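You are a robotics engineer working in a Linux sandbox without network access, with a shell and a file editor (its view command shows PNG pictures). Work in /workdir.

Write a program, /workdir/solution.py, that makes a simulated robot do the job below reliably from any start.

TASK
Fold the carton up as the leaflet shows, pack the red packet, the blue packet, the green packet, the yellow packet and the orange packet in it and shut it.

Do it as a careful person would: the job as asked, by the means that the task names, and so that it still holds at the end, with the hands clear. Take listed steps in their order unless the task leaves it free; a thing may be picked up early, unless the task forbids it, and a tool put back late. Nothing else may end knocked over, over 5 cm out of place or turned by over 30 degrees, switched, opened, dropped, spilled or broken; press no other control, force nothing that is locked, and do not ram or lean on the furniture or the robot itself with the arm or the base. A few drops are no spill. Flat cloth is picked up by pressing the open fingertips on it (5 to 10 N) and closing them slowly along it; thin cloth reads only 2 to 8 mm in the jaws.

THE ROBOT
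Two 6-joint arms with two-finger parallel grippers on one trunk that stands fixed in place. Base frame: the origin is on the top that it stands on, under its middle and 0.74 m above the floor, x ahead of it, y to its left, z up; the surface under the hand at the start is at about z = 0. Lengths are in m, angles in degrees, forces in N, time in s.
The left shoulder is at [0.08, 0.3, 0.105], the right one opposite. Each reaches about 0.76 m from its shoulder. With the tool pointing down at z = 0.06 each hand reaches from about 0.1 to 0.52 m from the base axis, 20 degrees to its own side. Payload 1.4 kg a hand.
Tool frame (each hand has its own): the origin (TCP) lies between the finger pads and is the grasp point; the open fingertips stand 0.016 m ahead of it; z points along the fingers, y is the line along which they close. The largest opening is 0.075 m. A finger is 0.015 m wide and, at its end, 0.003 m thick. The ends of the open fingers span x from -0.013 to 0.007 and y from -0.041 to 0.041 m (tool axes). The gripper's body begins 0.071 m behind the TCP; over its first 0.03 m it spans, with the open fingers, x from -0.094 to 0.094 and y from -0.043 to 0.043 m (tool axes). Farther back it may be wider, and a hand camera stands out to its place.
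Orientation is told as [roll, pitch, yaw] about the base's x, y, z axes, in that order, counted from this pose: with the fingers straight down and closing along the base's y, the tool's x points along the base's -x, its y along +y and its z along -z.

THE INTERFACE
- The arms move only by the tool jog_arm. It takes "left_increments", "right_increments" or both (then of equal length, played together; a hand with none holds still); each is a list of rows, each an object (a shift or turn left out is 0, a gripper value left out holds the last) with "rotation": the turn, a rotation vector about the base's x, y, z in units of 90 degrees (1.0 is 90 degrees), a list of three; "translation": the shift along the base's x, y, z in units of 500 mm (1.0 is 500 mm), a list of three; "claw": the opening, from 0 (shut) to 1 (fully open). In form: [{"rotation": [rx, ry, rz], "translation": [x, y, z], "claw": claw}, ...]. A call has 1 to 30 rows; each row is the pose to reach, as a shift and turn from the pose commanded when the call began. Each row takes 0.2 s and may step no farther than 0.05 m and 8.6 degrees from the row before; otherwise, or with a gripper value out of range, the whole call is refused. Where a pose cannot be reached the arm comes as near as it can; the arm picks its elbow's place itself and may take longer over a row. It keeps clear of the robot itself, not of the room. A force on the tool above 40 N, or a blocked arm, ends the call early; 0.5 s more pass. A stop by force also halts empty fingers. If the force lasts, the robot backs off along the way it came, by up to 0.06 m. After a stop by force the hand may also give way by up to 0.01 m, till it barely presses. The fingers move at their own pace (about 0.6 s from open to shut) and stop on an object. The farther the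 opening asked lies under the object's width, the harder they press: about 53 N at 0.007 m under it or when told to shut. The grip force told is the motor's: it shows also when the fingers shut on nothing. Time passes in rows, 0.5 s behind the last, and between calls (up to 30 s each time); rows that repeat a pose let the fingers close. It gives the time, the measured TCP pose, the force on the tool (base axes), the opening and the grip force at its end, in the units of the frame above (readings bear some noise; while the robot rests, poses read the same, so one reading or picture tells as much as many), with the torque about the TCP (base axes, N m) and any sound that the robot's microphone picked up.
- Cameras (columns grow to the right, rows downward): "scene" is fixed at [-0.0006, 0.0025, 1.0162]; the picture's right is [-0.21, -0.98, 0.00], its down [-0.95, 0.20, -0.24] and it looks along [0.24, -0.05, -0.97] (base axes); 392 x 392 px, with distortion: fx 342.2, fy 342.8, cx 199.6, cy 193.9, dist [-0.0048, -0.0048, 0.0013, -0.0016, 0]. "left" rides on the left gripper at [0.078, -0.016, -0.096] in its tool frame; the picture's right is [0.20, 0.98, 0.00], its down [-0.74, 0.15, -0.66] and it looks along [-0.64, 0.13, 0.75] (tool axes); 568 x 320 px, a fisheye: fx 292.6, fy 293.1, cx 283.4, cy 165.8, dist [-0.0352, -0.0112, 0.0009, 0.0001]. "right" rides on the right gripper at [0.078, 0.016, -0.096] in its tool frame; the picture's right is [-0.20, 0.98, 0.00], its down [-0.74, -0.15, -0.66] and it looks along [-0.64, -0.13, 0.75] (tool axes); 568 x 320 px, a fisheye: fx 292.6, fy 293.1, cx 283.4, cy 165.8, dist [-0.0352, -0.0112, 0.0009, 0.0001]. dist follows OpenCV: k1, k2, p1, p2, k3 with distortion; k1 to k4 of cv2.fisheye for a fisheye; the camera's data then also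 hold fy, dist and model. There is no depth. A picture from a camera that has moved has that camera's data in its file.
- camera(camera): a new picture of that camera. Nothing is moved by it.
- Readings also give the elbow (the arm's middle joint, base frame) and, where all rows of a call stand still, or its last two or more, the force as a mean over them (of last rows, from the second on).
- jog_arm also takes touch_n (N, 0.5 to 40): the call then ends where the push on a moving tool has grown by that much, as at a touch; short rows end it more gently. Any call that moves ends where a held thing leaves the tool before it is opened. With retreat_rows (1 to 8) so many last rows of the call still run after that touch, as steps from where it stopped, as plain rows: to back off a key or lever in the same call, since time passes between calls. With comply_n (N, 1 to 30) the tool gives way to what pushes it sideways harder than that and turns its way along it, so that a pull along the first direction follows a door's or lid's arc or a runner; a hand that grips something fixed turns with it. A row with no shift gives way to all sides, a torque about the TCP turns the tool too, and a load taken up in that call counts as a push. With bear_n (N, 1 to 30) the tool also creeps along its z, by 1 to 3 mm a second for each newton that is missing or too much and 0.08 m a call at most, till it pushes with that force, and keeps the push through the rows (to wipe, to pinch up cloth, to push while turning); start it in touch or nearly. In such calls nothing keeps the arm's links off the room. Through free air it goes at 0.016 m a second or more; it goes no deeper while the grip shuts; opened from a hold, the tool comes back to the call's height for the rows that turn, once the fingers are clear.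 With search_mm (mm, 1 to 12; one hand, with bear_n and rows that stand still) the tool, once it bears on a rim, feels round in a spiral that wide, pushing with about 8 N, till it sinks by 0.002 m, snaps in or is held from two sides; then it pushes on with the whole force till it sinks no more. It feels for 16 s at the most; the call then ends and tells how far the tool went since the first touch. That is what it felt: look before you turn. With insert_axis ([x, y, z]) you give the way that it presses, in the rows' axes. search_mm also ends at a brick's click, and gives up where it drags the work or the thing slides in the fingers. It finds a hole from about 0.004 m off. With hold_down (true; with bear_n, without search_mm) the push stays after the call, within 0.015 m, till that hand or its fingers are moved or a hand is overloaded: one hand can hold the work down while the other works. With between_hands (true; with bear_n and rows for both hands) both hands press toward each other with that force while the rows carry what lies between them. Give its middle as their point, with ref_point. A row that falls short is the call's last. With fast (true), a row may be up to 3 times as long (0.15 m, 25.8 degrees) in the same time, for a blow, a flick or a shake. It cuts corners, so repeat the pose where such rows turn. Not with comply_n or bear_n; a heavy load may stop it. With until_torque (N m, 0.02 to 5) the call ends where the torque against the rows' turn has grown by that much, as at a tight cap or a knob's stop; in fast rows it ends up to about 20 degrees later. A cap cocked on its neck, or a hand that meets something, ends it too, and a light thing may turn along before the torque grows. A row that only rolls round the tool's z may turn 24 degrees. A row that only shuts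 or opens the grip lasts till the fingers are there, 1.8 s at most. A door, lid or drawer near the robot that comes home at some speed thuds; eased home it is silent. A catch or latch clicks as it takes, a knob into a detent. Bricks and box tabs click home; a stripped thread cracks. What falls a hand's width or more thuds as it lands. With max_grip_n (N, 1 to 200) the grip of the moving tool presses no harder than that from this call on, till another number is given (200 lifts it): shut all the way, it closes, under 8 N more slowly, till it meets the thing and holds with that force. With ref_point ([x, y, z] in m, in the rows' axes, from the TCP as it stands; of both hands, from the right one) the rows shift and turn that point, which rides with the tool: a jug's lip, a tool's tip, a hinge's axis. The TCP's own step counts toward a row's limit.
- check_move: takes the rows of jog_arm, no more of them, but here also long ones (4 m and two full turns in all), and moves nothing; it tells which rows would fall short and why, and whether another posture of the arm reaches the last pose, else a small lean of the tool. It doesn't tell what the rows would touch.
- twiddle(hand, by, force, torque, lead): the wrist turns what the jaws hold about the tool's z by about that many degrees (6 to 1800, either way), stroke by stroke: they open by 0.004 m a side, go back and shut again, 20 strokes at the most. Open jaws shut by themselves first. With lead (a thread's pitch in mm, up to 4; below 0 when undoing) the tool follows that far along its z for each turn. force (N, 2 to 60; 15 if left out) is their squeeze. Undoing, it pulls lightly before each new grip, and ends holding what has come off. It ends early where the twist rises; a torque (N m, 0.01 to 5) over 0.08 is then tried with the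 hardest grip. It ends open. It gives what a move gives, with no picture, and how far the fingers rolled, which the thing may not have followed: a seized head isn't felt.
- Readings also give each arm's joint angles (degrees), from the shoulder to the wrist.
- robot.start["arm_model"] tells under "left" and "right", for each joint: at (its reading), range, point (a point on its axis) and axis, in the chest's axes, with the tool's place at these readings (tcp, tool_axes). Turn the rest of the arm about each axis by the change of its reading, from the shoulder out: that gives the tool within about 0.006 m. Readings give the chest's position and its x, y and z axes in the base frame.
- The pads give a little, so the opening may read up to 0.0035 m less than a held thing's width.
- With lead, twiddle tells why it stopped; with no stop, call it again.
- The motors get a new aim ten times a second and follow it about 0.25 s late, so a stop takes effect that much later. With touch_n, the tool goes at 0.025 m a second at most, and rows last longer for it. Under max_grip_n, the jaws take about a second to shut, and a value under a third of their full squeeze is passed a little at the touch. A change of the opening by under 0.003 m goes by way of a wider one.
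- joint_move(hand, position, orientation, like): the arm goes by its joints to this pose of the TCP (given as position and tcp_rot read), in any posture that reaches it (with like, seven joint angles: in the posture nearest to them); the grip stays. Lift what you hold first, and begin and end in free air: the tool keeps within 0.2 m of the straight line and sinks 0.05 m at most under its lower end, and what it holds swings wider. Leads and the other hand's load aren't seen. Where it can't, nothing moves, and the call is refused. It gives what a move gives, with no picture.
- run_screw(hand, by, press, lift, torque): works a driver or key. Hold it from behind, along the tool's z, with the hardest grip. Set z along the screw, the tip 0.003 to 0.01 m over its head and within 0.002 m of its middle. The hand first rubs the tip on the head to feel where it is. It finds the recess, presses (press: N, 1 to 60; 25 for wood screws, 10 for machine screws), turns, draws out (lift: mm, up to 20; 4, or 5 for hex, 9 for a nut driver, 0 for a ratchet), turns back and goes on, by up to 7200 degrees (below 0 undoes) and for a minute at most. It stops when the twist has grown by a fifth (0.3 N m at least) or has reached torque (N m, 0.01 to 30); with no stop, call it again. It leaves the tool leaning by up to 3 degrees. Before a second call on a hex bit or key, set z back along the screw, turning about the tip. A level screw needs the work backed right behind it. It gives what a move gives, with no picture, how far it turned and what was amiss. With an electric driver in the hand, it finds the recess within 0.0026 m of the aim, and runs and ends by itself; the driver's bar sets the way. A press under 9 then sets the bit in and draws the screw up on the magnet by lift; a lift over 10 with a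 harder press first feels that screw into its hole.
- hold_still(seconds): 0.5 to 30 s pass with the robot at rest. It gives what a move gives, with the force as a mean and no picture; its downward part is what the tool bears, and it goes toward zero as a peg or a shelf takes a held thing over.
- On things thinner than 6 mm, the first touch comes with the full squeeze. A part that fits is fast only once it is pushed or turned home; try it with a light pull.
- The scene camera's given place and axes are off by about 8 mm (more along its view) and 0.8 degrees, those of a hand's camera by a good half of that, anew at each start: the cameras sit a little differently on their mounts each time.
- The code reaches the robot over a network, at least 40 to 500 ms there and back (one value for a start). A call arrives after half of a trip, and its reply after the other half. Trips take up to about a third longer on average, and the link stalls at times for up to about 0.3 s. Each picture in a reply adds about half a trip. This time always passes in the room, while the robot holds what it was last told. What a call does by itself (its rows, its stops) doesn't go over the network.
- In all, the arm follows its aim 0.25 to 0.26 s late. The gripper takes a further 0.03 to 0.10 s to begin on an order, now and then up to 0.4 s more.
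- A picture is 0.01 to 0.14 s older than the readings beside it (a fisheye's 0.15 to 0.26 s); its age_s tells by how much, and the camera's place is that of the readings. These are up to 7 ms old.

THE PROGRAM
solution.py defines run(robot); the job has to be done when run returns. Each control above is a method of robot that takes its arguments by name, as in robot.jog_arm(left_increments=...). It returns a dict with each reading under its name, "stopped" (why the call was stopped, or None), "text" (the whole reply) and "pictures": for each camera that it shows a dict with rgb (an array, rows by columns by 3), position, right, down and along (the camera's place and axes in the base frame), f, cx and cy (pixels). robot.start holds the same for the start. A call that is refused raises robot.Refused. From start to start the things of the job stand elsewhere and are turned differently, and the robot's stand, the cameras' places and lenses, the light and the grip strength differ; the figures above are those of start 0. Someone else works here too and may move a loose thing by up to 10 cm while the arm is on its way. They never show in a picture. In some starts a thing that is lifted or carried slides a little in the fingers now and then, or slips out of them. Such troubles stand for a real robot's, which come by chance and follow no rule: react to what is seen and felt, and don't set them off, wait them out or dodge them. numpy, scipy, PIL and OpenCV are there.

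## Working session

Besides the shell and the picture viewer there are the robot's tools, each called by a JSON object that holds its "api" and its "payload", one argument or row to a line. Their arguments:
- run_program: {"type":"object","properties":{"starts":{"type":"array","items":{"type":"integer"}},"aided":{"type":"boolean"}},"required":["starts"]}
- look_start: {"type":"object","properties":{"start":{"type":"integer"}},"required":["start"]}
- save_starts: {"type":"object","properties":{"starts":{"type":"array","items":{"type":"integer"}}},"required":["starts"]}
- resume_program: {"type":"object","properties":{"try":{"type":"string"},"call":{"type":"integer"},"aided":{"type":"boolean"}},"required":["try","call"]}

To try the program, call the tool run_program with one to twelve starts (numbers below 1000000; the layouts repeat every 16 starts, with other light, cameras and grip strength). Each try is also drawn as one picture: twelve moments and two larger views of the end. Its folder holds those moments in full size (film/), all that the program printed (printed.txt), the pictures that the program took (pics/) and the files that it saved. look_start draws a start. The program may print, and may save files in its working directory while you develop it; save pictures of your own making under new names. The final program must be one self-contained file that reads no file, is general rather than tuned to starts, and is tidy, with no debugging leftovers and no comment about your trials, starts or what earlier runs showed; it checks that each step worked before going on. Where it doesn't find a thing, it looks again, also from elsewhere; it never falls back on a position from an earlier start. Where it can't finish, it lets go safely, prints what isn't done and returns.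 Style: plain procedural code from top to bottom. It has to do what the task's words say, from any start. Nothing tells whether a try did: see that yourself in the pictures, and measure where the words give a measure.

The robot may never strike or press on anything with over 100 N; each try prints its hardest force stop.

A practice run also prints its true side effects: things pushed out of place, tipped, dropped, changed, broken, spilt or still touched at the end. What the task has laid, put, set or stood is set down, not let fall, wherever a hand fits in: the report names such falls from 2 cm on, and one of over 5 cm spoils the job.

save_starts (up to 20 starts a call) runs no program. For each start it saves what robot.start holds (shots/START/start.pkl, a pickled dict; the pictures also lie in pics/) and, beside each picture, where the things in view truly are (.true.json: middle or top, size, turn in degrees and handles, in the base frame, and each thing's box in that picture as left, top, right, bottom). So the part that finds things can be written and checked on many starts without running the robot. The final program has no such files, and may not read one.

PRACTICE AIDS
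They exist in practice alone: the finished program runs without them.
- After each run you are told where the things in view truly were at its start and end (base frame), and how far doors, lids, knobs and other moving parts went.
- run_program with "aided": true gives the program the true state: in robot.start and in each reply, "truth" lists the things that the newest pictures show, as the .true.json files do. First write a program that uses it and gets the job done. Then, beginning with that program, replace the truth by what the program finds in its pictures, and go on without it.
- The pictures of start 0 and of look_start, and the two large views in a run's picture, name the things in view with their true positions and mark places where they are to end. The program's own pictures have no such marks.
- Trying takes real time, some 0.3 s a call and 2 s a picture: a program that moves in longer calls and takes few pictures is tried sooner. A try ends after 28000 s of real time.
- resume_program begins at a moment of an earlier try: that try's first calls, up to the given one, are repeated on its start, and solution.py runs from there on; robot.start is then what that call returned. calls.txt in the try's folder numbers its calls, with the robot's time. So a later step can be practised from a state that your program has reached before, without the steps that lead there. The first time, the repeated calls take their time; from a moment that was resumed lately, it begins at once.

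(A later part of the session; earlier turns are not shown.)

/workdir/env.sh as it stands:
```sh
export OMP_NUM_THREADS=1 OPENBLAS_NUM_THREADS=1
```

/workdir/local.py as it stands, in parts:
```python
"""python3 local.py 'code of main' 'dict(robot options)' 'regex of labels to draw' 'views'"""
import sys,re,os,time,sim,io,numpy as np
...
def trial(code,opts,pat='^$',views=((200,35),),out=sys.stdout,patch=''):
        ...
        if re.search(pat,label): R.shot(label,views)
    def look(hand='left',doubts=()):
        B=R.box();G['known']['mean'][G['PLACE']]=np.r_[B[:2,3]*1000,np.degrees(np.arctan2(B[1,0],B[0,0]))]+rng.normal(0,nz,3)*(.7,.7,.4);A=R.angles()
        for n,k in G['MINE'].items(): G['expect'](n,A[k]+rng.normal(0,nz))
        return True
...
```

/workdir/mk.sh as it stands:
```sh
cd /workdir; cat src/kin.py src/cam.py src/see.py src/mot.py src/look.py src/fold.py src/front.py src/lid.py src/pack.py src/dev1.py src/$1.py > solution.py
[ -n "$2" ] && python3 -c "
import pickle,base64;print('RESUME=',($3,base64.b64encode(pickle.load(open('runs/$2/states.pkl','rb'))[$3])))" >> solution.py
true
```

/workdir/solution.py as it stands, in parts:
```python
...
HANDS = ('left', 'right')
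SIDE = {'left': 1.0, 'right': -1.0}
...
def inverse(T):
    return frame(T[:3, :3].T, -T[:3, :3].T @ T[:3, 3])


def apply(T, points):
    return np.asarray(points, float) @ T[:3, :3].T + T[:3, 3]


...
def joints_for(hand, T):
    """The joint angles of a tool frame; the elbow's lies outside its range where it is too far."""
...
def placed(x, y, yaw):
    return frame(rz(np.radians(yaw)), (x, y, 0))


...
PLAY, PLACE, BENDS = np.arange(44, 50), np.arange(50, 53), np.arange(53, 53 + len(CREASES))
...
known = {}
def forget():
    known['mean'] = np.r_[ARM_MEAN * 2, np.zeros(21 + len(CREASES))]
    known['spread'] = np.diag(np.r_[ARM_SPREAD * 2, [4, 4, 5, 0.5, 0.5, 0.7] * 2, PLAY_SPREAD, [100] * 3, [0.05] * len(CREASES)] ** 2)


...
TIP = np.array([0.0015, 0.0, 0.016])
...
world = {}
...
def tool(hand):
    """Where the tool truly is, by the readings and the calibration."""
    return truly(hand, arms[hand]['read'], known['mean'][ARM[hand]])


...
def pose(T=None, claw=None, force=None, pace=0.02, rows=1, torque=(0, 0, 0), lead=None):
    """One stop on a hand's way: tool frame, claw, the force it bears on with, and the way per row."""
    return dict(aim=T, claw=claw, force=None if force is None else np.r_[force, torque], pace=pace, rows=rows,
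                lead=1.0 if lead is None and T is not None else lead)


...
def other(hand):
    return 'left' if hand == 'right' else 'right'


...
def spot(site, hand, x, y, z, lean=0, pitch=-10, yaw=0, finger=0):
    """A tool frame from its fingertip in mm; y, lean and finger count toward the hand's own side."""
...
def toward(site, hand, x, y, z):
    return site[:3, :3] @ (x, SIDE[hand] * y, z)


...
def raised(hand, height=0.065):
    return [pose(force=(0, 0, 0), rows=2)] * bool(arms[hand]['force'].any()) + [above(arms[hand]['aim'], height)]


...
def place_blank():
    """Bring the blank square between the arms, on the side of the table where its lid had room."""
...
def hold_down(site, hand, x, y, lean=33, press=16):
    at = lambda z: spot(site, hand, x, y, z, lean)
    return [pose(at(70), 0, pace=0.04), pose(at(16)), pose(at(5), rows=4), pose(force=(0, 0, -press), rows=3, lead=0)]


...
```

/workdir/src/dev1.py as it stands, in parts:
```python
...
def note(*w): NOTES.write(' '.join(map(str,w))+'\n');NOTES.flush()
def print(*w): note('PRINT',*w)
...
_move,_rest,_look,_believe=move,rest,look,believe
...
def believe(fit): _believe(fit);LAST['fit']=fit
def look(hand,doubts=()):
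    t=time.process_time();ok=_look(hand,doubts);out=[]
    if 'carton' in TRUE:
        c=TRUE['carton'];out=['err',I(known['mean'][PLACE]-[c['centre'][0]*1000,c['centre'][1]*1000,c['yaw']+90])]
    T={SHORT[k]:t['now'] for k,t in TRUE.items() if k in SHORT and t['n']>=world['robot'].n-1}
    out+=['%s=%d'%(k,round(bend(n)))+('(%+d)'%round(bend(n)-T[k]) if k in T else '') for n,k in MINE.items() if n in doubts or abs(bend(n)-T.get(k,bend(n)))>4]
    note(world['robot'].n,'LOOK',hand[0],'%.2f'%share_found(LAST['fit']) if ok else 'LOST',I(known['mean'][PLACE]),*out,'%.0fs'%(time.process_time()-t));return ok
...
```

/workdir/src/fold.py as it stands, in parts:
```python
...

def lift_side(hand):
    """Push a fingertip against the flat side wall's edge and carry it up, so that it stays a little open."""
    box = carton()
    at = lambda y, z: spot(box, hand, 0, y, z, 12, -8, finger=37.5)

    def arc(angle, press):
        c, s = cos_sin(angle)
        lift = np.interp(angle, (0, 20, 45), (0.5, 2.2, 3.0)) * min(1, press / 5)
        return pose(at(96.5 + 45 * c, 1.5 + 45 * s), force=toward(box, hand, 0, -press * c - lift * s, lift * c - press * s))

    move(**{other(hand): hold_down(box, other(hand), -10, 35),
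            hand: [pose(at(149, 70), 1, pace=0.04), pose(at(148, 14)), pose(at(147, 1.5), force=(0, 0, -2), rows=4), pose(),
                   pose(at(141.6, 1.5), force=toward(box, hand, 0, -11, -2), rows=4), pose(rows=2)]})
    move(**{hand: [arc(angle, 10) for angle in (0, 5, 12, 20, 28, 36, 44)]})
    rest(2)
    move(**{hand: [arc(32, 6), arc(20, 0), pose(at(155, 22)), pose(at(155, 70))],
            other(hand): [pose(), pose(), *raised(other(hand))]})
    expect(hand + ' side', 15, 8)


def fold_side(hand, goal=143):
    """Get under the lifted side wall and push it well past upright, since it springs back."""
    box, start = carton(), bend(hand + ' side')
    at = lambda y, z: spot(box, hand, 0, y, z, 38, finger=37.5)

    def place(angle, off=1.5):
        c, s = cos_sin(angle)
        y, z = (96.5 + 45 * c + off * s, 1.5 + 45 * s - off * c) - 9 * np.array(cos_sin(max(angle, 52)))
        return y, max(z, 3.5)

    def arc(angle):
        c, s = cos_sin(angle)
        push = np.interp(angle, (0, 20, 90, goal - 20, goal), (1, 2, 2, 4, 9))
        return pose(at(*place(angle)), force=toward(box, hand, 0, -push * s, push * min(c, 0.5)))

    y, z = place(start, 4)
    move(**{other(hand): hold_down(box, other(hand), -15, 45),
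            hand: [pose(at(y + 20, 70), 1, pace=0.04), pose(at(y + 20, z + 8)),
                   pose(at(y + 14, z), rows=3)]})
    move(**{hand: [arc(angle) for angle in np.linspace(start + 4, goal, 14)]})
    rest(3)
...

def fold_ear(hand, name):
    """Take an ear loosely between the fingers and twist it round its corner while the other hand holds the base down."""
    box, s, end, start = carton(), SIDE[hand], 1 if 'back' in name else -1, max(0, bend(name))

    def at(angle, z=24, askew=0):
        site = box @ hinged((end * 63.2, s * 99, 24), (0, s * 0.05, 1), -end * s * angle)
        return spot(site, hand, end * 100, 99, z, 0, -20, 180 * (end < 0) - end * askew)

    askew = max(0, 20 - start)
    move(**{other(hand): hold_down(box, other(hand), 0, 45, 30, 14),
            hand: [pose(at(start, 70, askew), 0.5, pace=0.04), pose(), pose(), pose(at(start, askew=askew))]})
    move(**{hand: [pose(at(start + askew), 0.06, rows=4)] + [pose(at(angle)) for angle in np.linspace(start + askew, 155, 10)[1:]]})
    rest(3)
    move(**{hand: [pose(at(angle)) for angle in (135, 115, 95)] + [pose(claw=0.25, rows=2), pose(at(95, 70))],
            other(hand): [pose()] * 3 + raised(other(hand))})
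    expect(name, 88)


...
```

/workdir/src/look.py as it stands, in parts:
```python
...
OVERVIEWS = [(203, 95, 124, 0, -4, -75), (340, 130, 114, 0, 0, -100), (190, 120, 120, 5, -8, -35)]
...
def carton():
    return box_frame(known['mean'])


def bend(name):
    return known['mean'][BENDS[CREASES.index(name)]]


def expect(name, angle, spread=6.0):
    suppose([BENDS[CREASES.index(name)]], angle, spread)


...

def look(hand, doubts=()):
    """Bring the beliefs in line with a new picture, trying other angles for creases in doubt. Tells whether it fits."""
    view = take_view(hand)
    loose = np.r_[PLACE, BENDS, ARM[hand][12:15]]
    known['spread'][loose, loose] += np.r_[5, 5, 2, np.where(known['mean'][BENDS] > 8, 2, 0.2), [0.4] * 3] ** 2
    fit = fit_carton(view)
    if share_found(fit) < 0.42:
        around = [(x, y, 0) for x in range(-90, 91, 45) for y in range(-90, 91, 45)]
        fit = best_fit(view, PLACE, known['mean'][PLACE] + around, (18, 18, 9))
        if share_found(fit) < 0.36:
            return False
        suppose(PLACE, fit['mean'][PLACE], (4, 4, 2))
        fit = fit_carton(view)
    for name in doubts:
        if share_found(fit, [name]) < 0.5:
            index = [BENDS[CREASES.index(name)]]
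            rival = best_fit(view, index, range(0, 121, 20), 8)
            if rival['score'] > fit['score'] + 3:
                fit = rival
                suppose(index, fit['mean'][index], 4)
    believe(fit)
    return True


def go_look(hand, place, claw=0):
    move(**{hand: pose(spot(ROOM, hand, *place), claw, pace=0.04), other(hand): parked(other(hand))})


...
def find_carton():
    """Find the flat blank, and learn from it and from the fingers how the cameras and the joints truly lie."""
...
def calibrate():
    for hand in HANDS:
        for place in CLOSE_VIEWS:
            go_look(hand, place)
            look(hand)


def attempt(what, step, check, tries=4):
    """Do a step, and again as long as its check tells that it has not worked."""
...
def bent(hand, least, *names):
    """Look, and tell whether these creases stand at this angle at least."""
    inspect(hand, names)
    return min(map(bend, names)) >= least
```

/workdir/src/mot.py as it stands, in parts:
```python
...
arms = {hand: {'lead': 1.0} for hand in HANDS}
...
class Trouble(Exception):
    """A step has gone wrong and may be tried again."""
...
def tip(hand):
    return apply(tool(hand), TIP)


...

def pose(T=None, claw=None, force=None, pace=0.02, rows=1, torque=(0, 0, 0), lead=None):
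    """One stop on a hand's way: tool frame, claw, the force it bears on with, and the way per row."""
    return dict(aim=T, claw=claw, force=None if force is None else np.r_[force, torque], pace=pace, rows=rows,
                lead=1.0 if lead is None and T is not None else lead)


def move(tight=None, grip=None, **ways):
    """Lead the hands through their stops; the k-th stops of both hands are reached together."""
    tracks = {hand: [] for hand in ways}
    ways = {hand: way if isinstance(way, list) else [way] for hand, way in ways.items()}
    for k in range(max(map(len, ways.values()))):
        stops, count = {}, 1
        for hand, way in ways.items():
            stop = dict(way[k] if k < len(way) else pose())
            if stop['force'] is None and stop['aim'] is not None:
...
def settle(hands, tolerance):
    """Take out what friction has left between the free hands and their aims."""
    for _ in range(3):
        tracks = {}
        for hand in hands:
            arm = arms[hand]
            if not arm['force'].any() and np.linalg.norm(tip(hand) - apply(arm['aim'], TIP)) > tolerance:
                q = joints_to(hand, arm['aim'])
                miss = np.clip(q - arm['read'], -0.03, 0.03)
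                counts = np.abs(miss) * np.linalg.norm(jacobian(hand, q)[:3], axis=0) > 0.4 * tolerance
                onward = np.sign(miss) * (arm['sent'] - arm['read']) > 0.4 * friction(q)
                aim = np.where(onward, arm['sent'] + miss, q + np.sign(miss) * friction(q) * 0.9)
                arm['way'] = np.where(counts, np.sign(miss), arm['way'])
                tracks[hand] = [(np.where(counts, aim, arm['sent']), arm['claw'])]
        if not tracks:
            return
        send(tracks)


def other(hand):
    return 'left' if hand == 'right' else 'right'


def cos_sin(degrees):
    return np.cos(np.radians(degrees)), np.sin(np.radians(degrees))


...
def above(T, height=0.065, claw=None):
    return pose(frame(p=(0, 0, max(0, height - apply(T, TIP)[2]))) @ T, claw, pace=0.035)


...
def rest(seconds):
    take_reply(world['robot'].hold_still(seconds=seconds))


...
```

View /workdir/v/m.png

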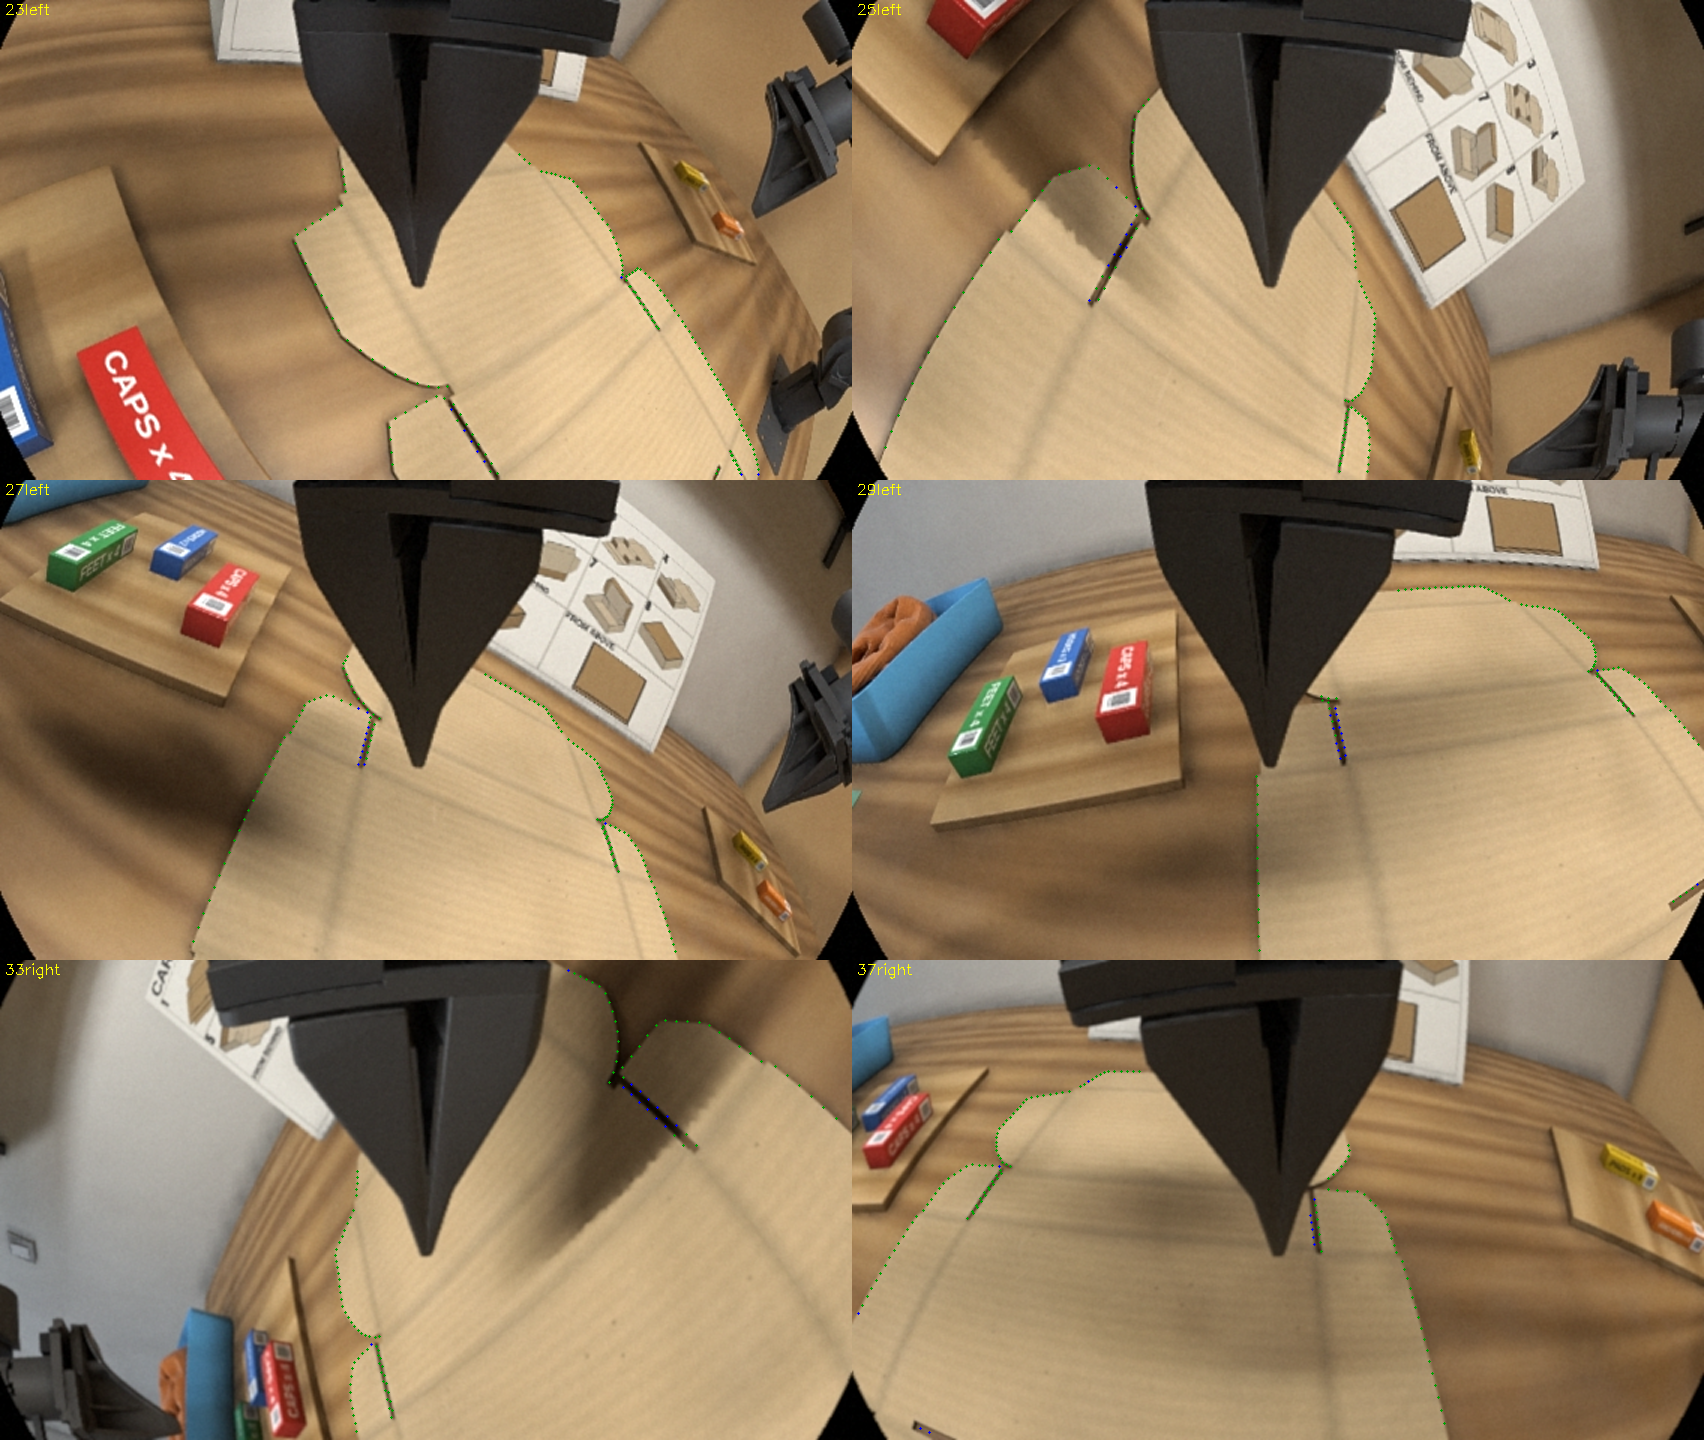

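```bash
cd /workdir && . ./env.sh && python3 - <<'E'
s=open('src/look.py').read()
s=s.replace("def look(hand, doubts=()):","def look(hand, doubts=(), touched=True):")
s=s.replace("""    known['spread'][loose, loose] += np.r_[5, 5, 2, np.where(known['mean'][BENDS] > 8, 2, 0.2), [0.4] * 3] ** 2
""","""    drift = np.r_[5, 5, 2, np.where(known['mean'][BENDS] > 8, 2, 0.2)] * (1 if touched else 0.05)
    known['spread'][loose, loose] += np.r_[drift, [0.4] * 3] ** 2
""")
s=s.replace("""            go_look(hand, place)
            look(hand)
""","""            go_look(hand, place)
            look(hand, touched=False)
""")
open('src/look.py','w').write(s)
s=open('src/dev1.py').read()
s=s.replace("def look(hand,doubts=()):","def look(hand,doubts=(),**k):").replace("_look(hand,doubts)","_look(hand,doubts,**k)")
open('src/dev1.py','w').write(s)
s=open('local.py').read()
s=s.replace("def look(hand='left',doubts=()):","def look(hand='left',doubts=(),**k):")
open('local.py','w').write(s)
E
cat > src/e22.py <<'E'
def trial(hand,lean,inward,pitch=0,down=6):
    box=carton();s=SIDE[hand]
    at=lambda y,z:spot(box,hand,0,y,z,lean,pitch,finger=37.5)
    def st():
        T=inverse(box)@tool(hand);p=apply(T,TIP+(0,s*.0375,0))*1000;f=box[:3,:3].T@world['reply'][hand+'_ft_force']
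        return '| y%.1f z%.1f l%.0f p%.0f f%.0f,%.0f a%.0f'%(p[1]*s,p[2],-s*np.degrees(np.arcsin(T[1,2])),-np.degrees(np.arcsin(T[0,2])),f[1]*s,f[2],TRUE.get(hand+' side',{}).get('now',-1))
    o=[]
    _move(**{other(hand):hold_down(box,other(hand),-10,35),hand:[pose(at(149,50),1,pace=.04),pose(at(147,14)),pose(at(146,.5),force=(0,0,-down),rows=4),pose()]});o+=[st()]
    _move(**{hand:[pose(at(141.6,.5),force=toward(box,hand,0,-inward-down*.6,-down),rows=4),pose(rows=2)]});o+=[st()]
    _move(**{hand:[pose(at(141.6,.5),force=toward(box,hand,0,-inward,0),rows=2),pose(at(141,9),force=toward(box,hand,0,-inward,0),rows=4)]});o+=[st()]
    _rest(2);o+=[st().split()[-1]]
    _move(**{hand:[pose(at(142,3),rows=3),pose(at(150,8)),pose(at(150,50))],other(hand):[pose(),*raised(other(hand))]})
    note(hand[0],lean,inward,pitch,*o)
    go_look(hand,OVERVIEWS[0]);_look(hand)
def main():
    find_carton();place_blank();calibrate()
    for hand in HANDS:
        for lean,inward in ((5,5),(5,9),(12,5),(12,9),(30,5),(30,9)):
            trial(hand,lean,inward)
E
sh mk.sh e22; python3 -c "
exec(open('solution.py').read())
forget()
for l in (5,12,30):
  for y in (-.027,.027):
    print(l,y);import builtins;builtins.print(np.degrees(joints_for('left',spot(placed(.178,y,0),'left',0,146,0,l,0,finger=37.5))))
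"
```

```text
[-51.1   1.8  37.9  46.4  -3.1 -51.2]
[-42.2  -6.8  46.   47.4  -3.7 -42.4]
[-47.7  -3.4  42.9  41.6  -8.  -48.3]
[-37.6 -11.6  49.7  44.5  -9.5 -38.2]
[-36.8 -14.2  54.9  30.2 -23.6 -40.8]
[-22.7 -19.5  57.9  39.1 -27.5 -25.8]
```

{"api": "run_program", "payload": {
  "starts": [7,12],
  "aided": true
}}

```text
start 7: the program ran to its end; ended at 313 s after 121 calls; force stops 0; side effects: none; picture: runs/051_start7/film.png
truly, at the start (base frame, m): carton middle [0.213, -0.088, 0.002], turned -56.0 degrees; red packet middle [0.311, 0.195, 0.019], turned -168.0 degrees; carton inside top [0.214, -0.087, 0.003], turned -56.0 degrees; blue packet middle [0.358, 0.261, 0.018], turned -168.0 degrees; green packet middle [0.288, 0.303, 0.019], turned -168.0 degrees; yellow packet middle [0.37, -0.449, 0.018], turned -115.0 degrees; orange packet middle [0.281, -0.452, 0.018], turned -115.0 degrees; left order board middle [0.329, 0.255, 0.005], turned 102.0 degrees; right order board middle [0.326, -0.451, 0.005], turned 155.0 degrees; carton left lid wing middle [0.299, 0.1, 0.002], turned to 0.0 degrees (shut 90.0, open 0.0); carton lid flap middle [0.423, 0.053, 0.002], turned to 0.0 degrees (shut 90.0, open 0.0); carton right front ear middle [0.203, -0.238, 0.002], turned to -0.0 degrees (shut 90.0, open 0.0); orange t-shirt middle [0.411, 0.579, 0.035], its own corners (two of the hem, then the upper outer ends) [[0.383, 0.545, 0.006], [0.394, 0.603, 0.005], [0.379, 0.665, 0.005], [0.448, 0.531, 0.005]], the middle of its top edge [0.427, 0.635, 0.026], 20% lying open; blue washing tub middle [0.4, 0.58, 0.035], turned -90.0 degrees; carton lid middle [0.357, 0.008, 0.002], turned to -0.0 degrees (shut 90.0, open 0.0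); carton left back ear middle [0.22, 0.06, 0.002], turned to 0.0 degrees (shut 90.0, open 0.0)
truly, at the end (base frame, m): carton middle [0.188, -0.033, 0.002], turned -88.0 degrees; red packet middle [0.311, 0.195, 0.019], turned -168.0 degrees; carton inside top [0.189, -0.033, 0.003], turned -88.0 degrees; blue packet middle [0.358, 0.261, 0.018], turned -168.0 degrees; green packet middle [0.288, 0.303, 0.019], turned -168.0 degrees; yellow packet middle [0.37, -0.449, 0.018], turned -115.0 degrees; orange packet middle [0.281, -0.452, 0.018], turned -115.0 degrees; left order board middle [0.329, 0.255, 0.005], turned 102.0 degrees; carton right side middle [0.193, -0.152, 0.002], turned to 0.7 degrees (shut 90.0, open 0.0); carton right back ear middle [0.281, -0.148, 0.002], turned to 0.3 degrees (shut 90.0, open 0.0); carton back wall middle [0.277, -0.029, 0.002], turned to 0.0 degrees (shut 90.0, open 0.0); carton right front ear middle [0.101, -0.156, 0.002], turned to 0.1 degrees (shut 90.0, open 0.0); carton left back ear middle [0.271, 0.09, 0.002], turned to 0.3 degrees (shut 90.0, open 0.0); carton front wall middle [0.098, -0.037, 0.002], turned to 0.0 degrees (shut 90.0, open 0.0); carton wall top middle [0.073, -0.038, 0.002], turned to 0.0 degrees (shut 90.0, open 0.0); carton left side middle [0.182, 0.086, 0.002], turned to 0.8 degrees (shut 90.0, open 0.0)
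truly, parts that move: carton left lid wing turns from 90 (shut) to 0 (open) degrees: 0 at the start, 0 to 0.7 on the way, 0.7 at the end; carton lid flap turns from 90 (shut) to 0 (open) degrees: 0 at the start, 0 to 0 on the way, 0 at the end; carton right front ear turns from 90 (shut) to 0 (open) degrees: -0 at the start, -0 to 0.1 on the way, 0.1 at the end; carton lid turns from 90 (shut) to 0 (open) degrees: -0 at the start, -0 to 0.1 on the way, 0.1 at the end; carton left back ear turns from 90 (shut) to 0 (open) degrees: 0 at the start, 0 to 0.3 on the way, 0.3 at the end; carton right side turns from 90 (shut) to 0 (open) degrees: 0 at the start, 0 to 7.4 on the way, 0.7 at the end; carton left side turns from 90 (shut) to 0 (open) degrees: 0 at the start, 0 to 6.8 on the way, 0.8 at the end; carton right back ear turns from 90 (shut) to 0 (open) degrees: 0 at the start, 0 to 0.3 on the way, 0.3 at the end

start 12: the program ran to its end; ended at 307 s after 117 calls; force stops 0; side effects: none; picture: runs/051_start12/film.png
truly, at the start (base frame, m): carton middle [0.163, 0.011, 0.002], turned -101.0 degrees; red packet middle [0.307, 0.41, 0.019], turned -23.0 degrees; blue packet middle [0.231, 0.383, 0.018], turned -23.0 degrees; green packet middle [0.264, 0.309, 0.019], turned -23.0 degrees; yellow packet middle [0.248, -0.343, 0.018], turned 118.0 degrees; orange packet middle [0.299, -0.27, 0.018], turned 118.0 degrees; right order board middle [0.273, -0.306, 0.005], turned 28.0 degrees; left order board middle [0.258, 0.371, 0.005], turned -113.0 degrees; carton right lid wing middle [0.317, -0.128, 0.002], turned to 0.0 degrees (shut 90.0, open 0.0); carton left lid wing middle [0.356, 0.085, 0.002], turned to 0.0 degrees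 (shut 90.0, open 0.0); carton left back ear middle [0.272, 0.111, 0.002], turned to 0.0 degrees (shut 90.0, open 0.0); carton right back ear middle [0.229, -0.122, 0.002], turned to 0.0 degrees (shut 90.0, open 0.0); carton lid flap middle [0.412, -0.035, 0.002], turned to 0.0 degrees (shut 90.0, open 0.0); carton left side middle [0.185, 0.128, 0.002], turned to 0.0 degrees (shut 90.0, open 0.0); carton leaflet middle [0.562, -0.045, 0.133], turned -100.0 degrees; carton lid middle [0.334, -0.021, 0.002], turned to -0.0 degrees (shut 90.0, open 0.0)
truly, at the end (base frame, m): carton middle [0.189, -0.009, 0.002], turned -89.0 degrees; red packet middle [0.307, 0.41, 0.019], turned -23.0 degrees; carton inside top [0.191, -0.009, 0.003], turned -89.0 degrees; blue packet middle [0.231, 0.383, 0.018], turned -23.0 degrees; green packet middle [0.264, 0.309, 0.019], turned -23.0 degrees; yellow packet middle [0.248, -0.343, 0.018], turned 118.0 degrees; orange packet middle [0.299, -0.27, 0.018], turned 118.0 degrees; carton right side middle [0.191, -0.128, 0.002], turned to 0.6 degrees (shut 90.0, open 0.0); carton right back ear middle [0.279, -0.127, 0.002], turned to 0.2 degrees (shut 90.0, open 0.0); carton left back ear middle [0.276, 0.111, 0.002], turned to 0.1 degrees (shut 90.0, open 0.0); left order board middle [0.258, 0.371, 0.005], turned -113.0 degrees; carton back wall middle [0.278, -0.008, 0.002], turned to 0.0 degrees (shut 90.0, open 0.0); carton right front ear middle [0.099, -0.129, 0.002], turned to 0.0 degrees (shut 90.0, open 0.0); carton left side middle [0.187, 0.11, 0.002], turned to 0.6 degrees (shut 90.0, open 0.0); carton front wall middle [0.1, -0.01, 0.002], turned to 0.0 degrees (shut 90.0, open 0.0); carton left lid wing middle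 [0.363, 0.102, 0.002], turned to 0.1 degrees (shut 90.0, open 0.0)
truly, parts that move: carton right lid wing turns from 90 (shut) to 0 (open) degrees: 0 at the start, 0 to 0.2 on the way, 0.2 at the end; carton left lid wing turns from 90 (shut) to 0 (open) degrees: 0 at the start, 0 to 0.1 on the way, 0.1 at the end; carton left back ear turns from 90 (shut) to 0 (open) degrees: 0 at the start, 0 to 0.1 on the way, 0.1 at the end; carton right back ear turns from 90 (shut) to 0 (open) degrees: 0 at the start, 0 to 0.2 on the way, 0.2 at the end; carton lid flap turns from 90 (shut) to 0 (open) degrees: 0 at the start, 0 to 0 on the way, -0 at the end; carton left side turns from 90 (shut) to 0 (open) degrees: 0 at the start, 0 to 7.2 on the way, 0.6 at the end; carton lid turns from 90 (shut) to 0 (open) degrees: -0 at the start, -0 to -0 on the way, 0 at the end; carton back wall turns from 90 (shut) to 0 (open) degrees: -0 at the start, -0 to -0 on the way, 0 at the end
```

```bash
cd /workdir; for r in runs/051_*; do echo $r; cut -c1-170 $r/notes.txt; done
```

```text
runs/051_start12
15 slide_blank box=188,-11,2,1,0 red=307,410,19,-23,0 blu=231,383,18,-23,0 gre=264,309,19,-23,0 yel=248,-343,18,118,0 ora=299,-270,18,118,0 | l 103,77,70 e2,2,0 f0,0,-2 w
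17 LOOK l 0.68 183,-12,1 err -5,-1,0 1s
19 LOOK l 0.83 182,-12,1 err -6,-1,0 0s
21 LOOK l 0.76 182,-12,1 err -6,-1,0 1s
23 LOOK l 0.76 182,-12,1 err -6,-1,0 1s
25 LOOK l 0.73 181,-13,1 err -7,-2,0 1s
27 LOOK r 0.85 181,-13,1 err -7,-2,0 1s
29 LOOK r 0.87 181,-12,1 err -7,-1,0 0s
31 LOOK r 0.82 181,-12,1 err -7,-1,0 1s
33 LOOK r 0.84 181,-12,1 err -7,-1,0 1s
l 5 5 0 | y152.6 z0.9 l4 p1 f1,12 a0 | y139.6 z0.8 l5 p0 f8,8 a0 | y138.2 z7.0 l5 p1 f5,-5 a6 a6
l 5 9 0 | y153.4 z0.5 l3 p1 f0,13 a0 | y137.1 z0.4 l6 p0 f14,5 a-0 | y137.1 z5.7 l6 p0 f8,-4 a5 a6
l 12 5 0 | y153.9 z0.7 l10 p2 f0,13 a1 | y143.1 z0.7 l11 p0 f10,2 a1 | y138.8 z6.3 l12 p0 f4,-6 a7 a7
l 12 9 0 | y155.1 z0.4 l10 p1 f1,13 a1 | y138.1 z0.6 l12 p0 f15,6 a1 | y138.2 z5.4 l12 p0 f8,-5 a6 a7
l 30 5 0 | y155.1 z0.6 l27 p1 f4,17 a1 | y153.3 z0.8 l27 p1 f15,13 a1 | y128.8 z15.7 l33 p-1 f-1,-2 a0 a0
l 30 9 0 | y155.8 z0.1 l28 p1 f4,17 a0 | y140.0 z1.1 l30 p-0 f11,4 a0 | y115.4 z26.2 l36 p-2 f-1,-2 a1 a1
r 5 5 0 | y152.1 z0.4 l3 p0 f-0,11 a0 | y137.7 z0.9 l6 p-0 f8,5 a0 | y138.4 z7.0 l5 p-0 f5,-5 a7 a7
r 5 9 0 | y150.0 z0.2 l4 p1 f1,12 a1 | y134.6 z0.9 l6 p1 f13,4 a1 | y135.1 z6.9 l6 p1 f8,-5 a8 a8
r 12 5 0 | y152.0 z0.2 l11 p1 f3,12 a1 | y137.5 z0.8 l13 p1 f8,5 a1 | y137.7 z6.3 l13 p0 f4,-5 a7 a0
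r 12 9 0 | y151.9 z-0.0 l11 p1 f1,12 a0 | y136.5 z0.7 l13 p1 f12,4 a-0 | y115.5 z16.1 l18 p-1 f-0,-3 a0 a0
r 30 5 0 | y153.5 z-0.1 l28 p1 f4,15 a0 | y151.1 z0.9 l28 p1 f14,13 a0 | y130.1 z15.0 l33 p-1 f1,-2 a0 a0
r 30 9 0 | y153.1 z-0.1 l28 p1 f3,13 a0 | y139.7 z1.1 l30 p0 f10,4 a0 | y118.6 z22.6 l36 p-1 f1,-3 a1 a1
runs/051_start7
15 slide_blank box=189,-48,2,11,0 LW=1 red=311,195,19,-168,0 blu=358,261,18,-168,0 gre=288,303,19,-168,0 yel=370,-449,18,-115,0 ora=281,-452,18,-115,0 | l 119,87,69 e2,3,
17 LOOK l 0.78 184,-46,10 err -5,2,-1 15s
19 slide_blank box=185,-30,2,2,0 | l 105,85,72 e-1,1,2 f0,1,-2 w0 | r 102,-74,71 e1,-1,1 f0,0,-3 w0
21 LOOK l 0.73 180,-26,2 err -5,4,0 1s
23 LOOK l 0.79 178,-27,2 err -7,3,0 1s
25 LOOK l 0.79 178,-28,2 err -7,2,0 1s
27 LOOK l 0.79 179,-28,2 err -6,2,0 1s
29 LOOK l 0.72 178,-28,2 err -7,2,0 1s
31 LOOK r 0.74 178,-29,2 err -7,1,0 1s
33 LOOK r 0.71 178,-29,2 err -7,1,0 1s
35 LOOK r 0.72 178,-30,2 err -7,0,0 0s
37 LOOK r 0.72 178,-29,2 err -7,1,0 1s
l 5 5 0 | y150.1 z0.9 l4 p1 f-0,12 a0 | y137.4 z1.7 l6 p1 f10,7 a0 | y136.6 z6.6 l6 p1 f4,-5 a6 a6
l 5 9 0 | y151.2 z0.7 l4 p1 f1,12 a1 | y133.9 z1.1 l7 p1 f14,6 a1 | y134.3 z6.3 l7 p1 f9,-4 a6 a7
l 12 5 0 | y152.7 z0.6 l11 p1 f-0,14 a1 | y141.2 z1.3 l11 p1 f10,9 a1 | y136.3 z7.3 l13 p0 f4,-4 a7 a0
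l 12 9 0 | y153.1 z0.7 l10 p1 f1,14 a0 | y134.4 z1.5 l14 p1 f13,5 a-0 | y134.5 z7.1 l14 p1 f8,-3 a6 a6
l 30 5 0 | y154.0 z0.6 l28 p1 f4,16 a0 | y136.6 z1.8 l30 p-1 f5,2 a0 | y127.1 z16.4 l33 p-2 f1,-2 a0 a0
l 30 9 0 | y155.0 z0.4 l28 p1 f4,15 a0 | y137.1 z1.9 l31 p-1 f10,4 a0 | y111.7 z26.6 l37 p-2 f0,-1 a1 a1
r 5 5 0 | y152.2 z0.3 l3 p0 f-0,11 a0 | y140.0 z0.6 l5 p-1 f7,6 a0 | y139.3 z6.8 l5 p-0 f5,-5 a7 a7
r 5 9 0 | y149.9 z0.3 l4 p1 f-0,11 a0 | y138.0 z0.2 l6 p0 f15,6 a-0 | y137.5 z6.7 l6 p0 f10,-5 a7 a7
r 12 5 0 | y151.4 z0.7 l11 p1 f1,11 a1 | y140.2 z0.9 l12 p0 f8,6 a1 | y125.0 z15.5 l16 p-1 f-0,-2 a1 a1
r 12 9 0 | y149.3 z0.9 l11 p1 f1,11 a1 | y138.5 z0.9 l12 p0 f13,5 a0 | y138.0 z6.0 l13 p0 f8,-4 a6 a6
r 30 5 0 | y152.1 z0.5 l28 p1 f4,16 a1 | y149.5 z1.2 l27 p0 f12,14 a1 | y131.9 z14.0 l32 p0 f1,-2 a0 a0
r 30 9 0 | y152.8 z0.6 l28 p1 f4,14 a0 | y142.3 z1.3 l29 p0 f11,8 a0 | y119.5 z20.8 l35 p-0 f1,-2 a1 a1
```

```bash
cd /workdir && grep -n -B1 -A4 "fold_side" runs/050_start9/notes.txt | sed -n 1,60p | cut -c1-150 | grep -v lift_side | tail -32; grep -h "over\|rest\|off" runs/028_start0/notes.txt | head -20 | cut -c1-170
```

```text
22-49 LOOK l 0.74 178,29,-1 err -6,-1,0 LS=8(+8) 4s
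23:50 fold_side | l -6,120,27 e-1,0,1 f-1,2,3 w75 | r -23,-52,1 e-3,-5,-4 f-1,0,17 w0
24:51 fold_side | l -14,45,34 e-9,7,-13 f1,1,1 w75
25-52 rest
26:53 fold_side | l -6,57,89 e-1,0,1 f-1,-2,-3 w75 | r -20,-43,71 e1,3,6 f1,-1,-2 w0
27-55 LOOK l 0.73 180,30,-1 err -4,0,0 LS=2(+2) 4s
30-58 rest
--
32-61 LOOK l 0.73 179,28,-1 err -5,-1,1 LS=9(+8) 4s
33:62 fold_side | l -7,120,26 e-1,0,0 f0,3,2 w75 | r -23,-51,2 e-4,-5,-3 f2,1,14 w0
34:63 fold_side | l -15,47,33 e-10,9,-14 f0,1,3 w75
35-64 rest
36:65 fold_side | l -6,59,87 e-1,2,-1 f0,-2,-2 w75 | r -19,-44,70 e1,2,5 f1,-1,-2 w0
37-67 LOOK l 0.73 180,28,-1 err -4,-1,1 LS=3(+2) 4s
40-70 rest
--
42-73 LOOK l 0.74 179,27,-1 err -6,-2,1 LS=11(+4) 4s
43:74 fold_side | l -8,119,26 e-1,1,0 f0,3,3 w75 | r -23,-52,1 e-3,-5,-4 f-1,3,15 w0
44:75 fold_side LB=-5 LF=-5 LS=137 | l -12,49,39 e-6,12,-8 f1,8,11 w75
45-76 rest LB=-11 LF=-11 LS=140
46:77 fold_side LB=-1 LF=-1 LS=79 | l -7,57,89 e-1,1,1 f-1,-1,-2 w75 | r -18,-43,70 e3,4,5 f2,-1,-2 w0
47-79 LOOK l 0.70 180,27,-1 err -5,-2,1 LS=80(+1) 4s
50-82 rest
7 rest
12 rest
17 rest LB=-18 LF=-18 LS=143
18 off LB=-6 LF=-6 LS=84 | l 0,50,76 e0,0,1 f-1,-1,-1 w75
22 rest box=232,-40,2,-8,0 LF=26 LS=94
27 rest LS=90
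```

```bash
cd /workdir && . ./env.sh && python3 - <<'E'
s=open('src/mot.py').read()
a=s.index("def pose(");b=s.index("def move(")
s=s[:a]+'''def pose(T=None, claw=None, force=None, pace=0.02, rows=1, finger=0, lead=None):
    """One stop on a hand's way: tool frame, claw, the force it bears on with (at finger mm along its y), and the way per row."""
    if force is not None:
        force = np.r_[force, np.cross(T[:3, 1] * finger / 1000, force) if finger else np.zeros(3)]
    return dict(aim=T, claw=claw, force=force, pace=pace, rows=rows, lead=1.0 if lead is None and T is not None else lead)


'''+s[b:]
s=s.replace('''def other(hand):''','''def astray(hand):
    """How far the fingertip is from its aim."""
    return np.linalg.norm(tip(hand) - apply(arms[hand]['aim'], TIP))


def other(hand):''')
s=s.replace("np.linalg.norm(tip(hand) - apply(arm['aim'], TIP)) > tolerance","astray(hand) > tolerance")
open('src/mot.py','w').write(s)
s=open('src/fold.py').read()
a=s.index("def lift_side(");b=s.index("def fold_ear(")
s=s[:a]+'''def lift_side(hand):
    """Press a finger pad square against the flat side wall's edge and carry it up, so that it stays a little open."""
    box = carton()

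    def arc(angle, press, lift=0, out=0):
        c, s = cos_sin(angle)
        T = spot(box, hand, 0, 96.5 + (45 + out) * c, 0.5 + (45 + out) * s, 7 - 0.9 * angle, 0, finger=23)
        return pose(T, 46 / 75, toward(box, hand, 0, -press * c - lift * s, lift * c - press * s), rows=2, finger=23 * SIDE[hand])

    beside = arc(0, 0, out=4)['aim']
    move(**{other(hand): hold_down(box, other(hand), -15, 45),
            hand: [above(beside, 0.07, 46 / 75), above(beside, 0.014), pose(beside, rows=3), arc(0, 1, -4, 4),
                   dict(arc(0, 10, -4), rows=5), pose(rows=2)]})
    move(**{hand: [arc(angle, 8, min(1.5, angle / 10)) for angle in (0, 5, 12, 20, 28, 36, 42)]})
    rest(2)
    slipped = astray(hand) > 0.018
    move(**{hand: [arc(32, 5), arc(22, 0), arc(18, 0, out=14)]})
    expect(hand + ' side', 0 if slipped else 15)
    if slipped:
        raise Trouble('the edge slipped off the finger')


def fold_side(hand, goal=146):
    """Get under the lifted side wall and push it well past upright, since it springs back."""
    box, start = carton(), bend(hand + ' side')
    at = lambda y, z: spot(box, hand, 0, y, z, 38, -4, finger=37.5)

    def place(angle, off=1.5):
        c, s = cos_sin(angle)
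        y, z = (96.5 + 45 * c + off * s, 1.5 + 45 * s - off * c) - 9 * np.array(cos_sin(max(angle, 52)))
        return y, max(z, 3)

    def arc(angle):
        c, s = cos_sin(angle)
        push = np.interp(angle, (0, 20, 90, goal - 20, goal), (1, 2, 2, 4, 11))
        return pose(at(*place(angle)), force=toward(box, hand, 0, -push * s, push * min(c, 0.5)), finger=37.5 * SIDE[hand])

    y, z = place(start, 6)
    if not arms[other(hand)]['force'].any():
        move(**{other(hand): hold_down(box, other(hand), -15, 45), hand: pose(at(y + 20, 70), 1, pace=0.04)})
    move(**{hand: [pose(at(y + 18, z + 10), 1, rows=3), pose(at(y + 14, z), rows=3), pose(at(y, z), rows=3)]})
    move(**{hand: [arc(angle) for angle in np.linspace(start + 4, goal, 14)]})
    rest(4)
    move(**{hand: [pose(at(69, 32), rows=3), pose(at(88, 65), rows=3)],
            other(hand): [pose(), pose(), *raised(other(hand))]})
    expect(hand + ' side', 84)


def raise_side(hand):
    name = hand + ' side'

    def step():
        if bend(name) < 13:
            lift_side(hand)
        fold_side(hand)

    attempt(f'raising the {name} wall', step, lambda: bent(hand, 79, name), 6)


'''+s[b:]
open('src/fold.py','w').write(s)
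E
MUTE='tip:base' python3 local.py "raise_side('left');raise_side('right')" "dict(lay=9,box=(.18,.027,2),mu=.8,noise=.15,seed=1)" 'lift_side' '((180,15),)' | head -40
```

```text
2 lift_side box=180,27,1,2,0 | l -2,118,4 e-1,0,0 f-6,21,4 w47 | r -16,-46,5 e0,-1,0 f0,1,17 w0
      l_tip:table 23 l_tip:LS 8
   ! 3 jog_arm NEAR 8 l_j518 r_plate22
3 lift_side LS=43 | l -1,110,20 e0,1,1 f-5,21,4 w47
      l_tip:table 5 l_tip:LS 10
4 rest
      l_tip:LS 8
   ! 5 jog_arm NEAR 7 l_j518 r_plate22
5 lift_side LS=19 | l -2,129,15 e-1,0,-1 f5,-11,2 w46
      l_tip:LS 8
6 fold_side | l 1,120,23 e1,14,-3 f2,21,19 w75
      l_tip:table 26
7 fold_side LB=-12 LF=-12 LS=144 | l 1,39,47 e2,2,1 f1,14,19 w75
      l_tip:table 25 l_tip:LS 14
8 rest box=180,26,1,2,0 LB=-16 LF=-16 LS=145
      l_tip:LS 16
9 fold_side LB=-1 LF=-1 LS=86 | l -1,59,89 e0,0,1 f-1,-6,-7 w75 | r -16,-45,65 e-1,-1,0 f3,-2,-8 w0
      l_tip:LS 16
   ! 11 jog_arm NEAR 18 l_plate22 l_base11
   ! 12 jog_arm NEAR 18 l_plate22 l_base11
12 lift_side box=180,27,1,2,0 | l -15,46,5 e0,1,0 f-2,1,18 w0 | r 1,-119,3 e1,1,0 f-6,-21,4 w47
      r_tip:table 17 r_tip:RS 6
   ! 13 jog_arm NEAR -6 l_j518 r_j518
13 lift_side RS=37 | r 1,-112,17 e2,-2,-2 f-3,-30,2 w46
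      r_tip:table 6 r_tip:RS 8 r_brk:l_j518 9
14 rest
      r_brk:l_j518 10 r_tip:RS 6
   ! 15 jog_arm NEAR 0 l_j518 r_brk19
15 lift_side RS=15 | r 0,-129,16 e1,1,1 f6,12,2 w46
      r_brk:l_j518 9 r_tip:RS 8
   ! 16 jog_arm NEAR 18 l_plate22 l_base11
16 fold_side | r -1,-107,25 e0,0,-1 f-8,-8,-1 w75
   ! 17 jog_arm NEAR 18 l_plate22 l_base11
17 fold_side RB=-12 RF=-12 RS=144 | r 1,-39,47 e1,-1,1 f2,-10,18 w75
      r_tip:RS 14
18 rest RB=-15 RF=-14 RS=145
      r_tip:RS 15
   ! 19 jog_arm NEAR 18 l_plate22 l_base11
19 fold_side RB=-1 RF=0 RS=86 | l -15,44,65 e1,0,0 f5,1,-7 w0 | r -1,-60,88 e0,-1,0 f-3,3,-7 w75
      r_tip:RS 15Exception ignored on flushing sys.stdout:
BrokenPipeError: [Errno 32] Broken pipe
```

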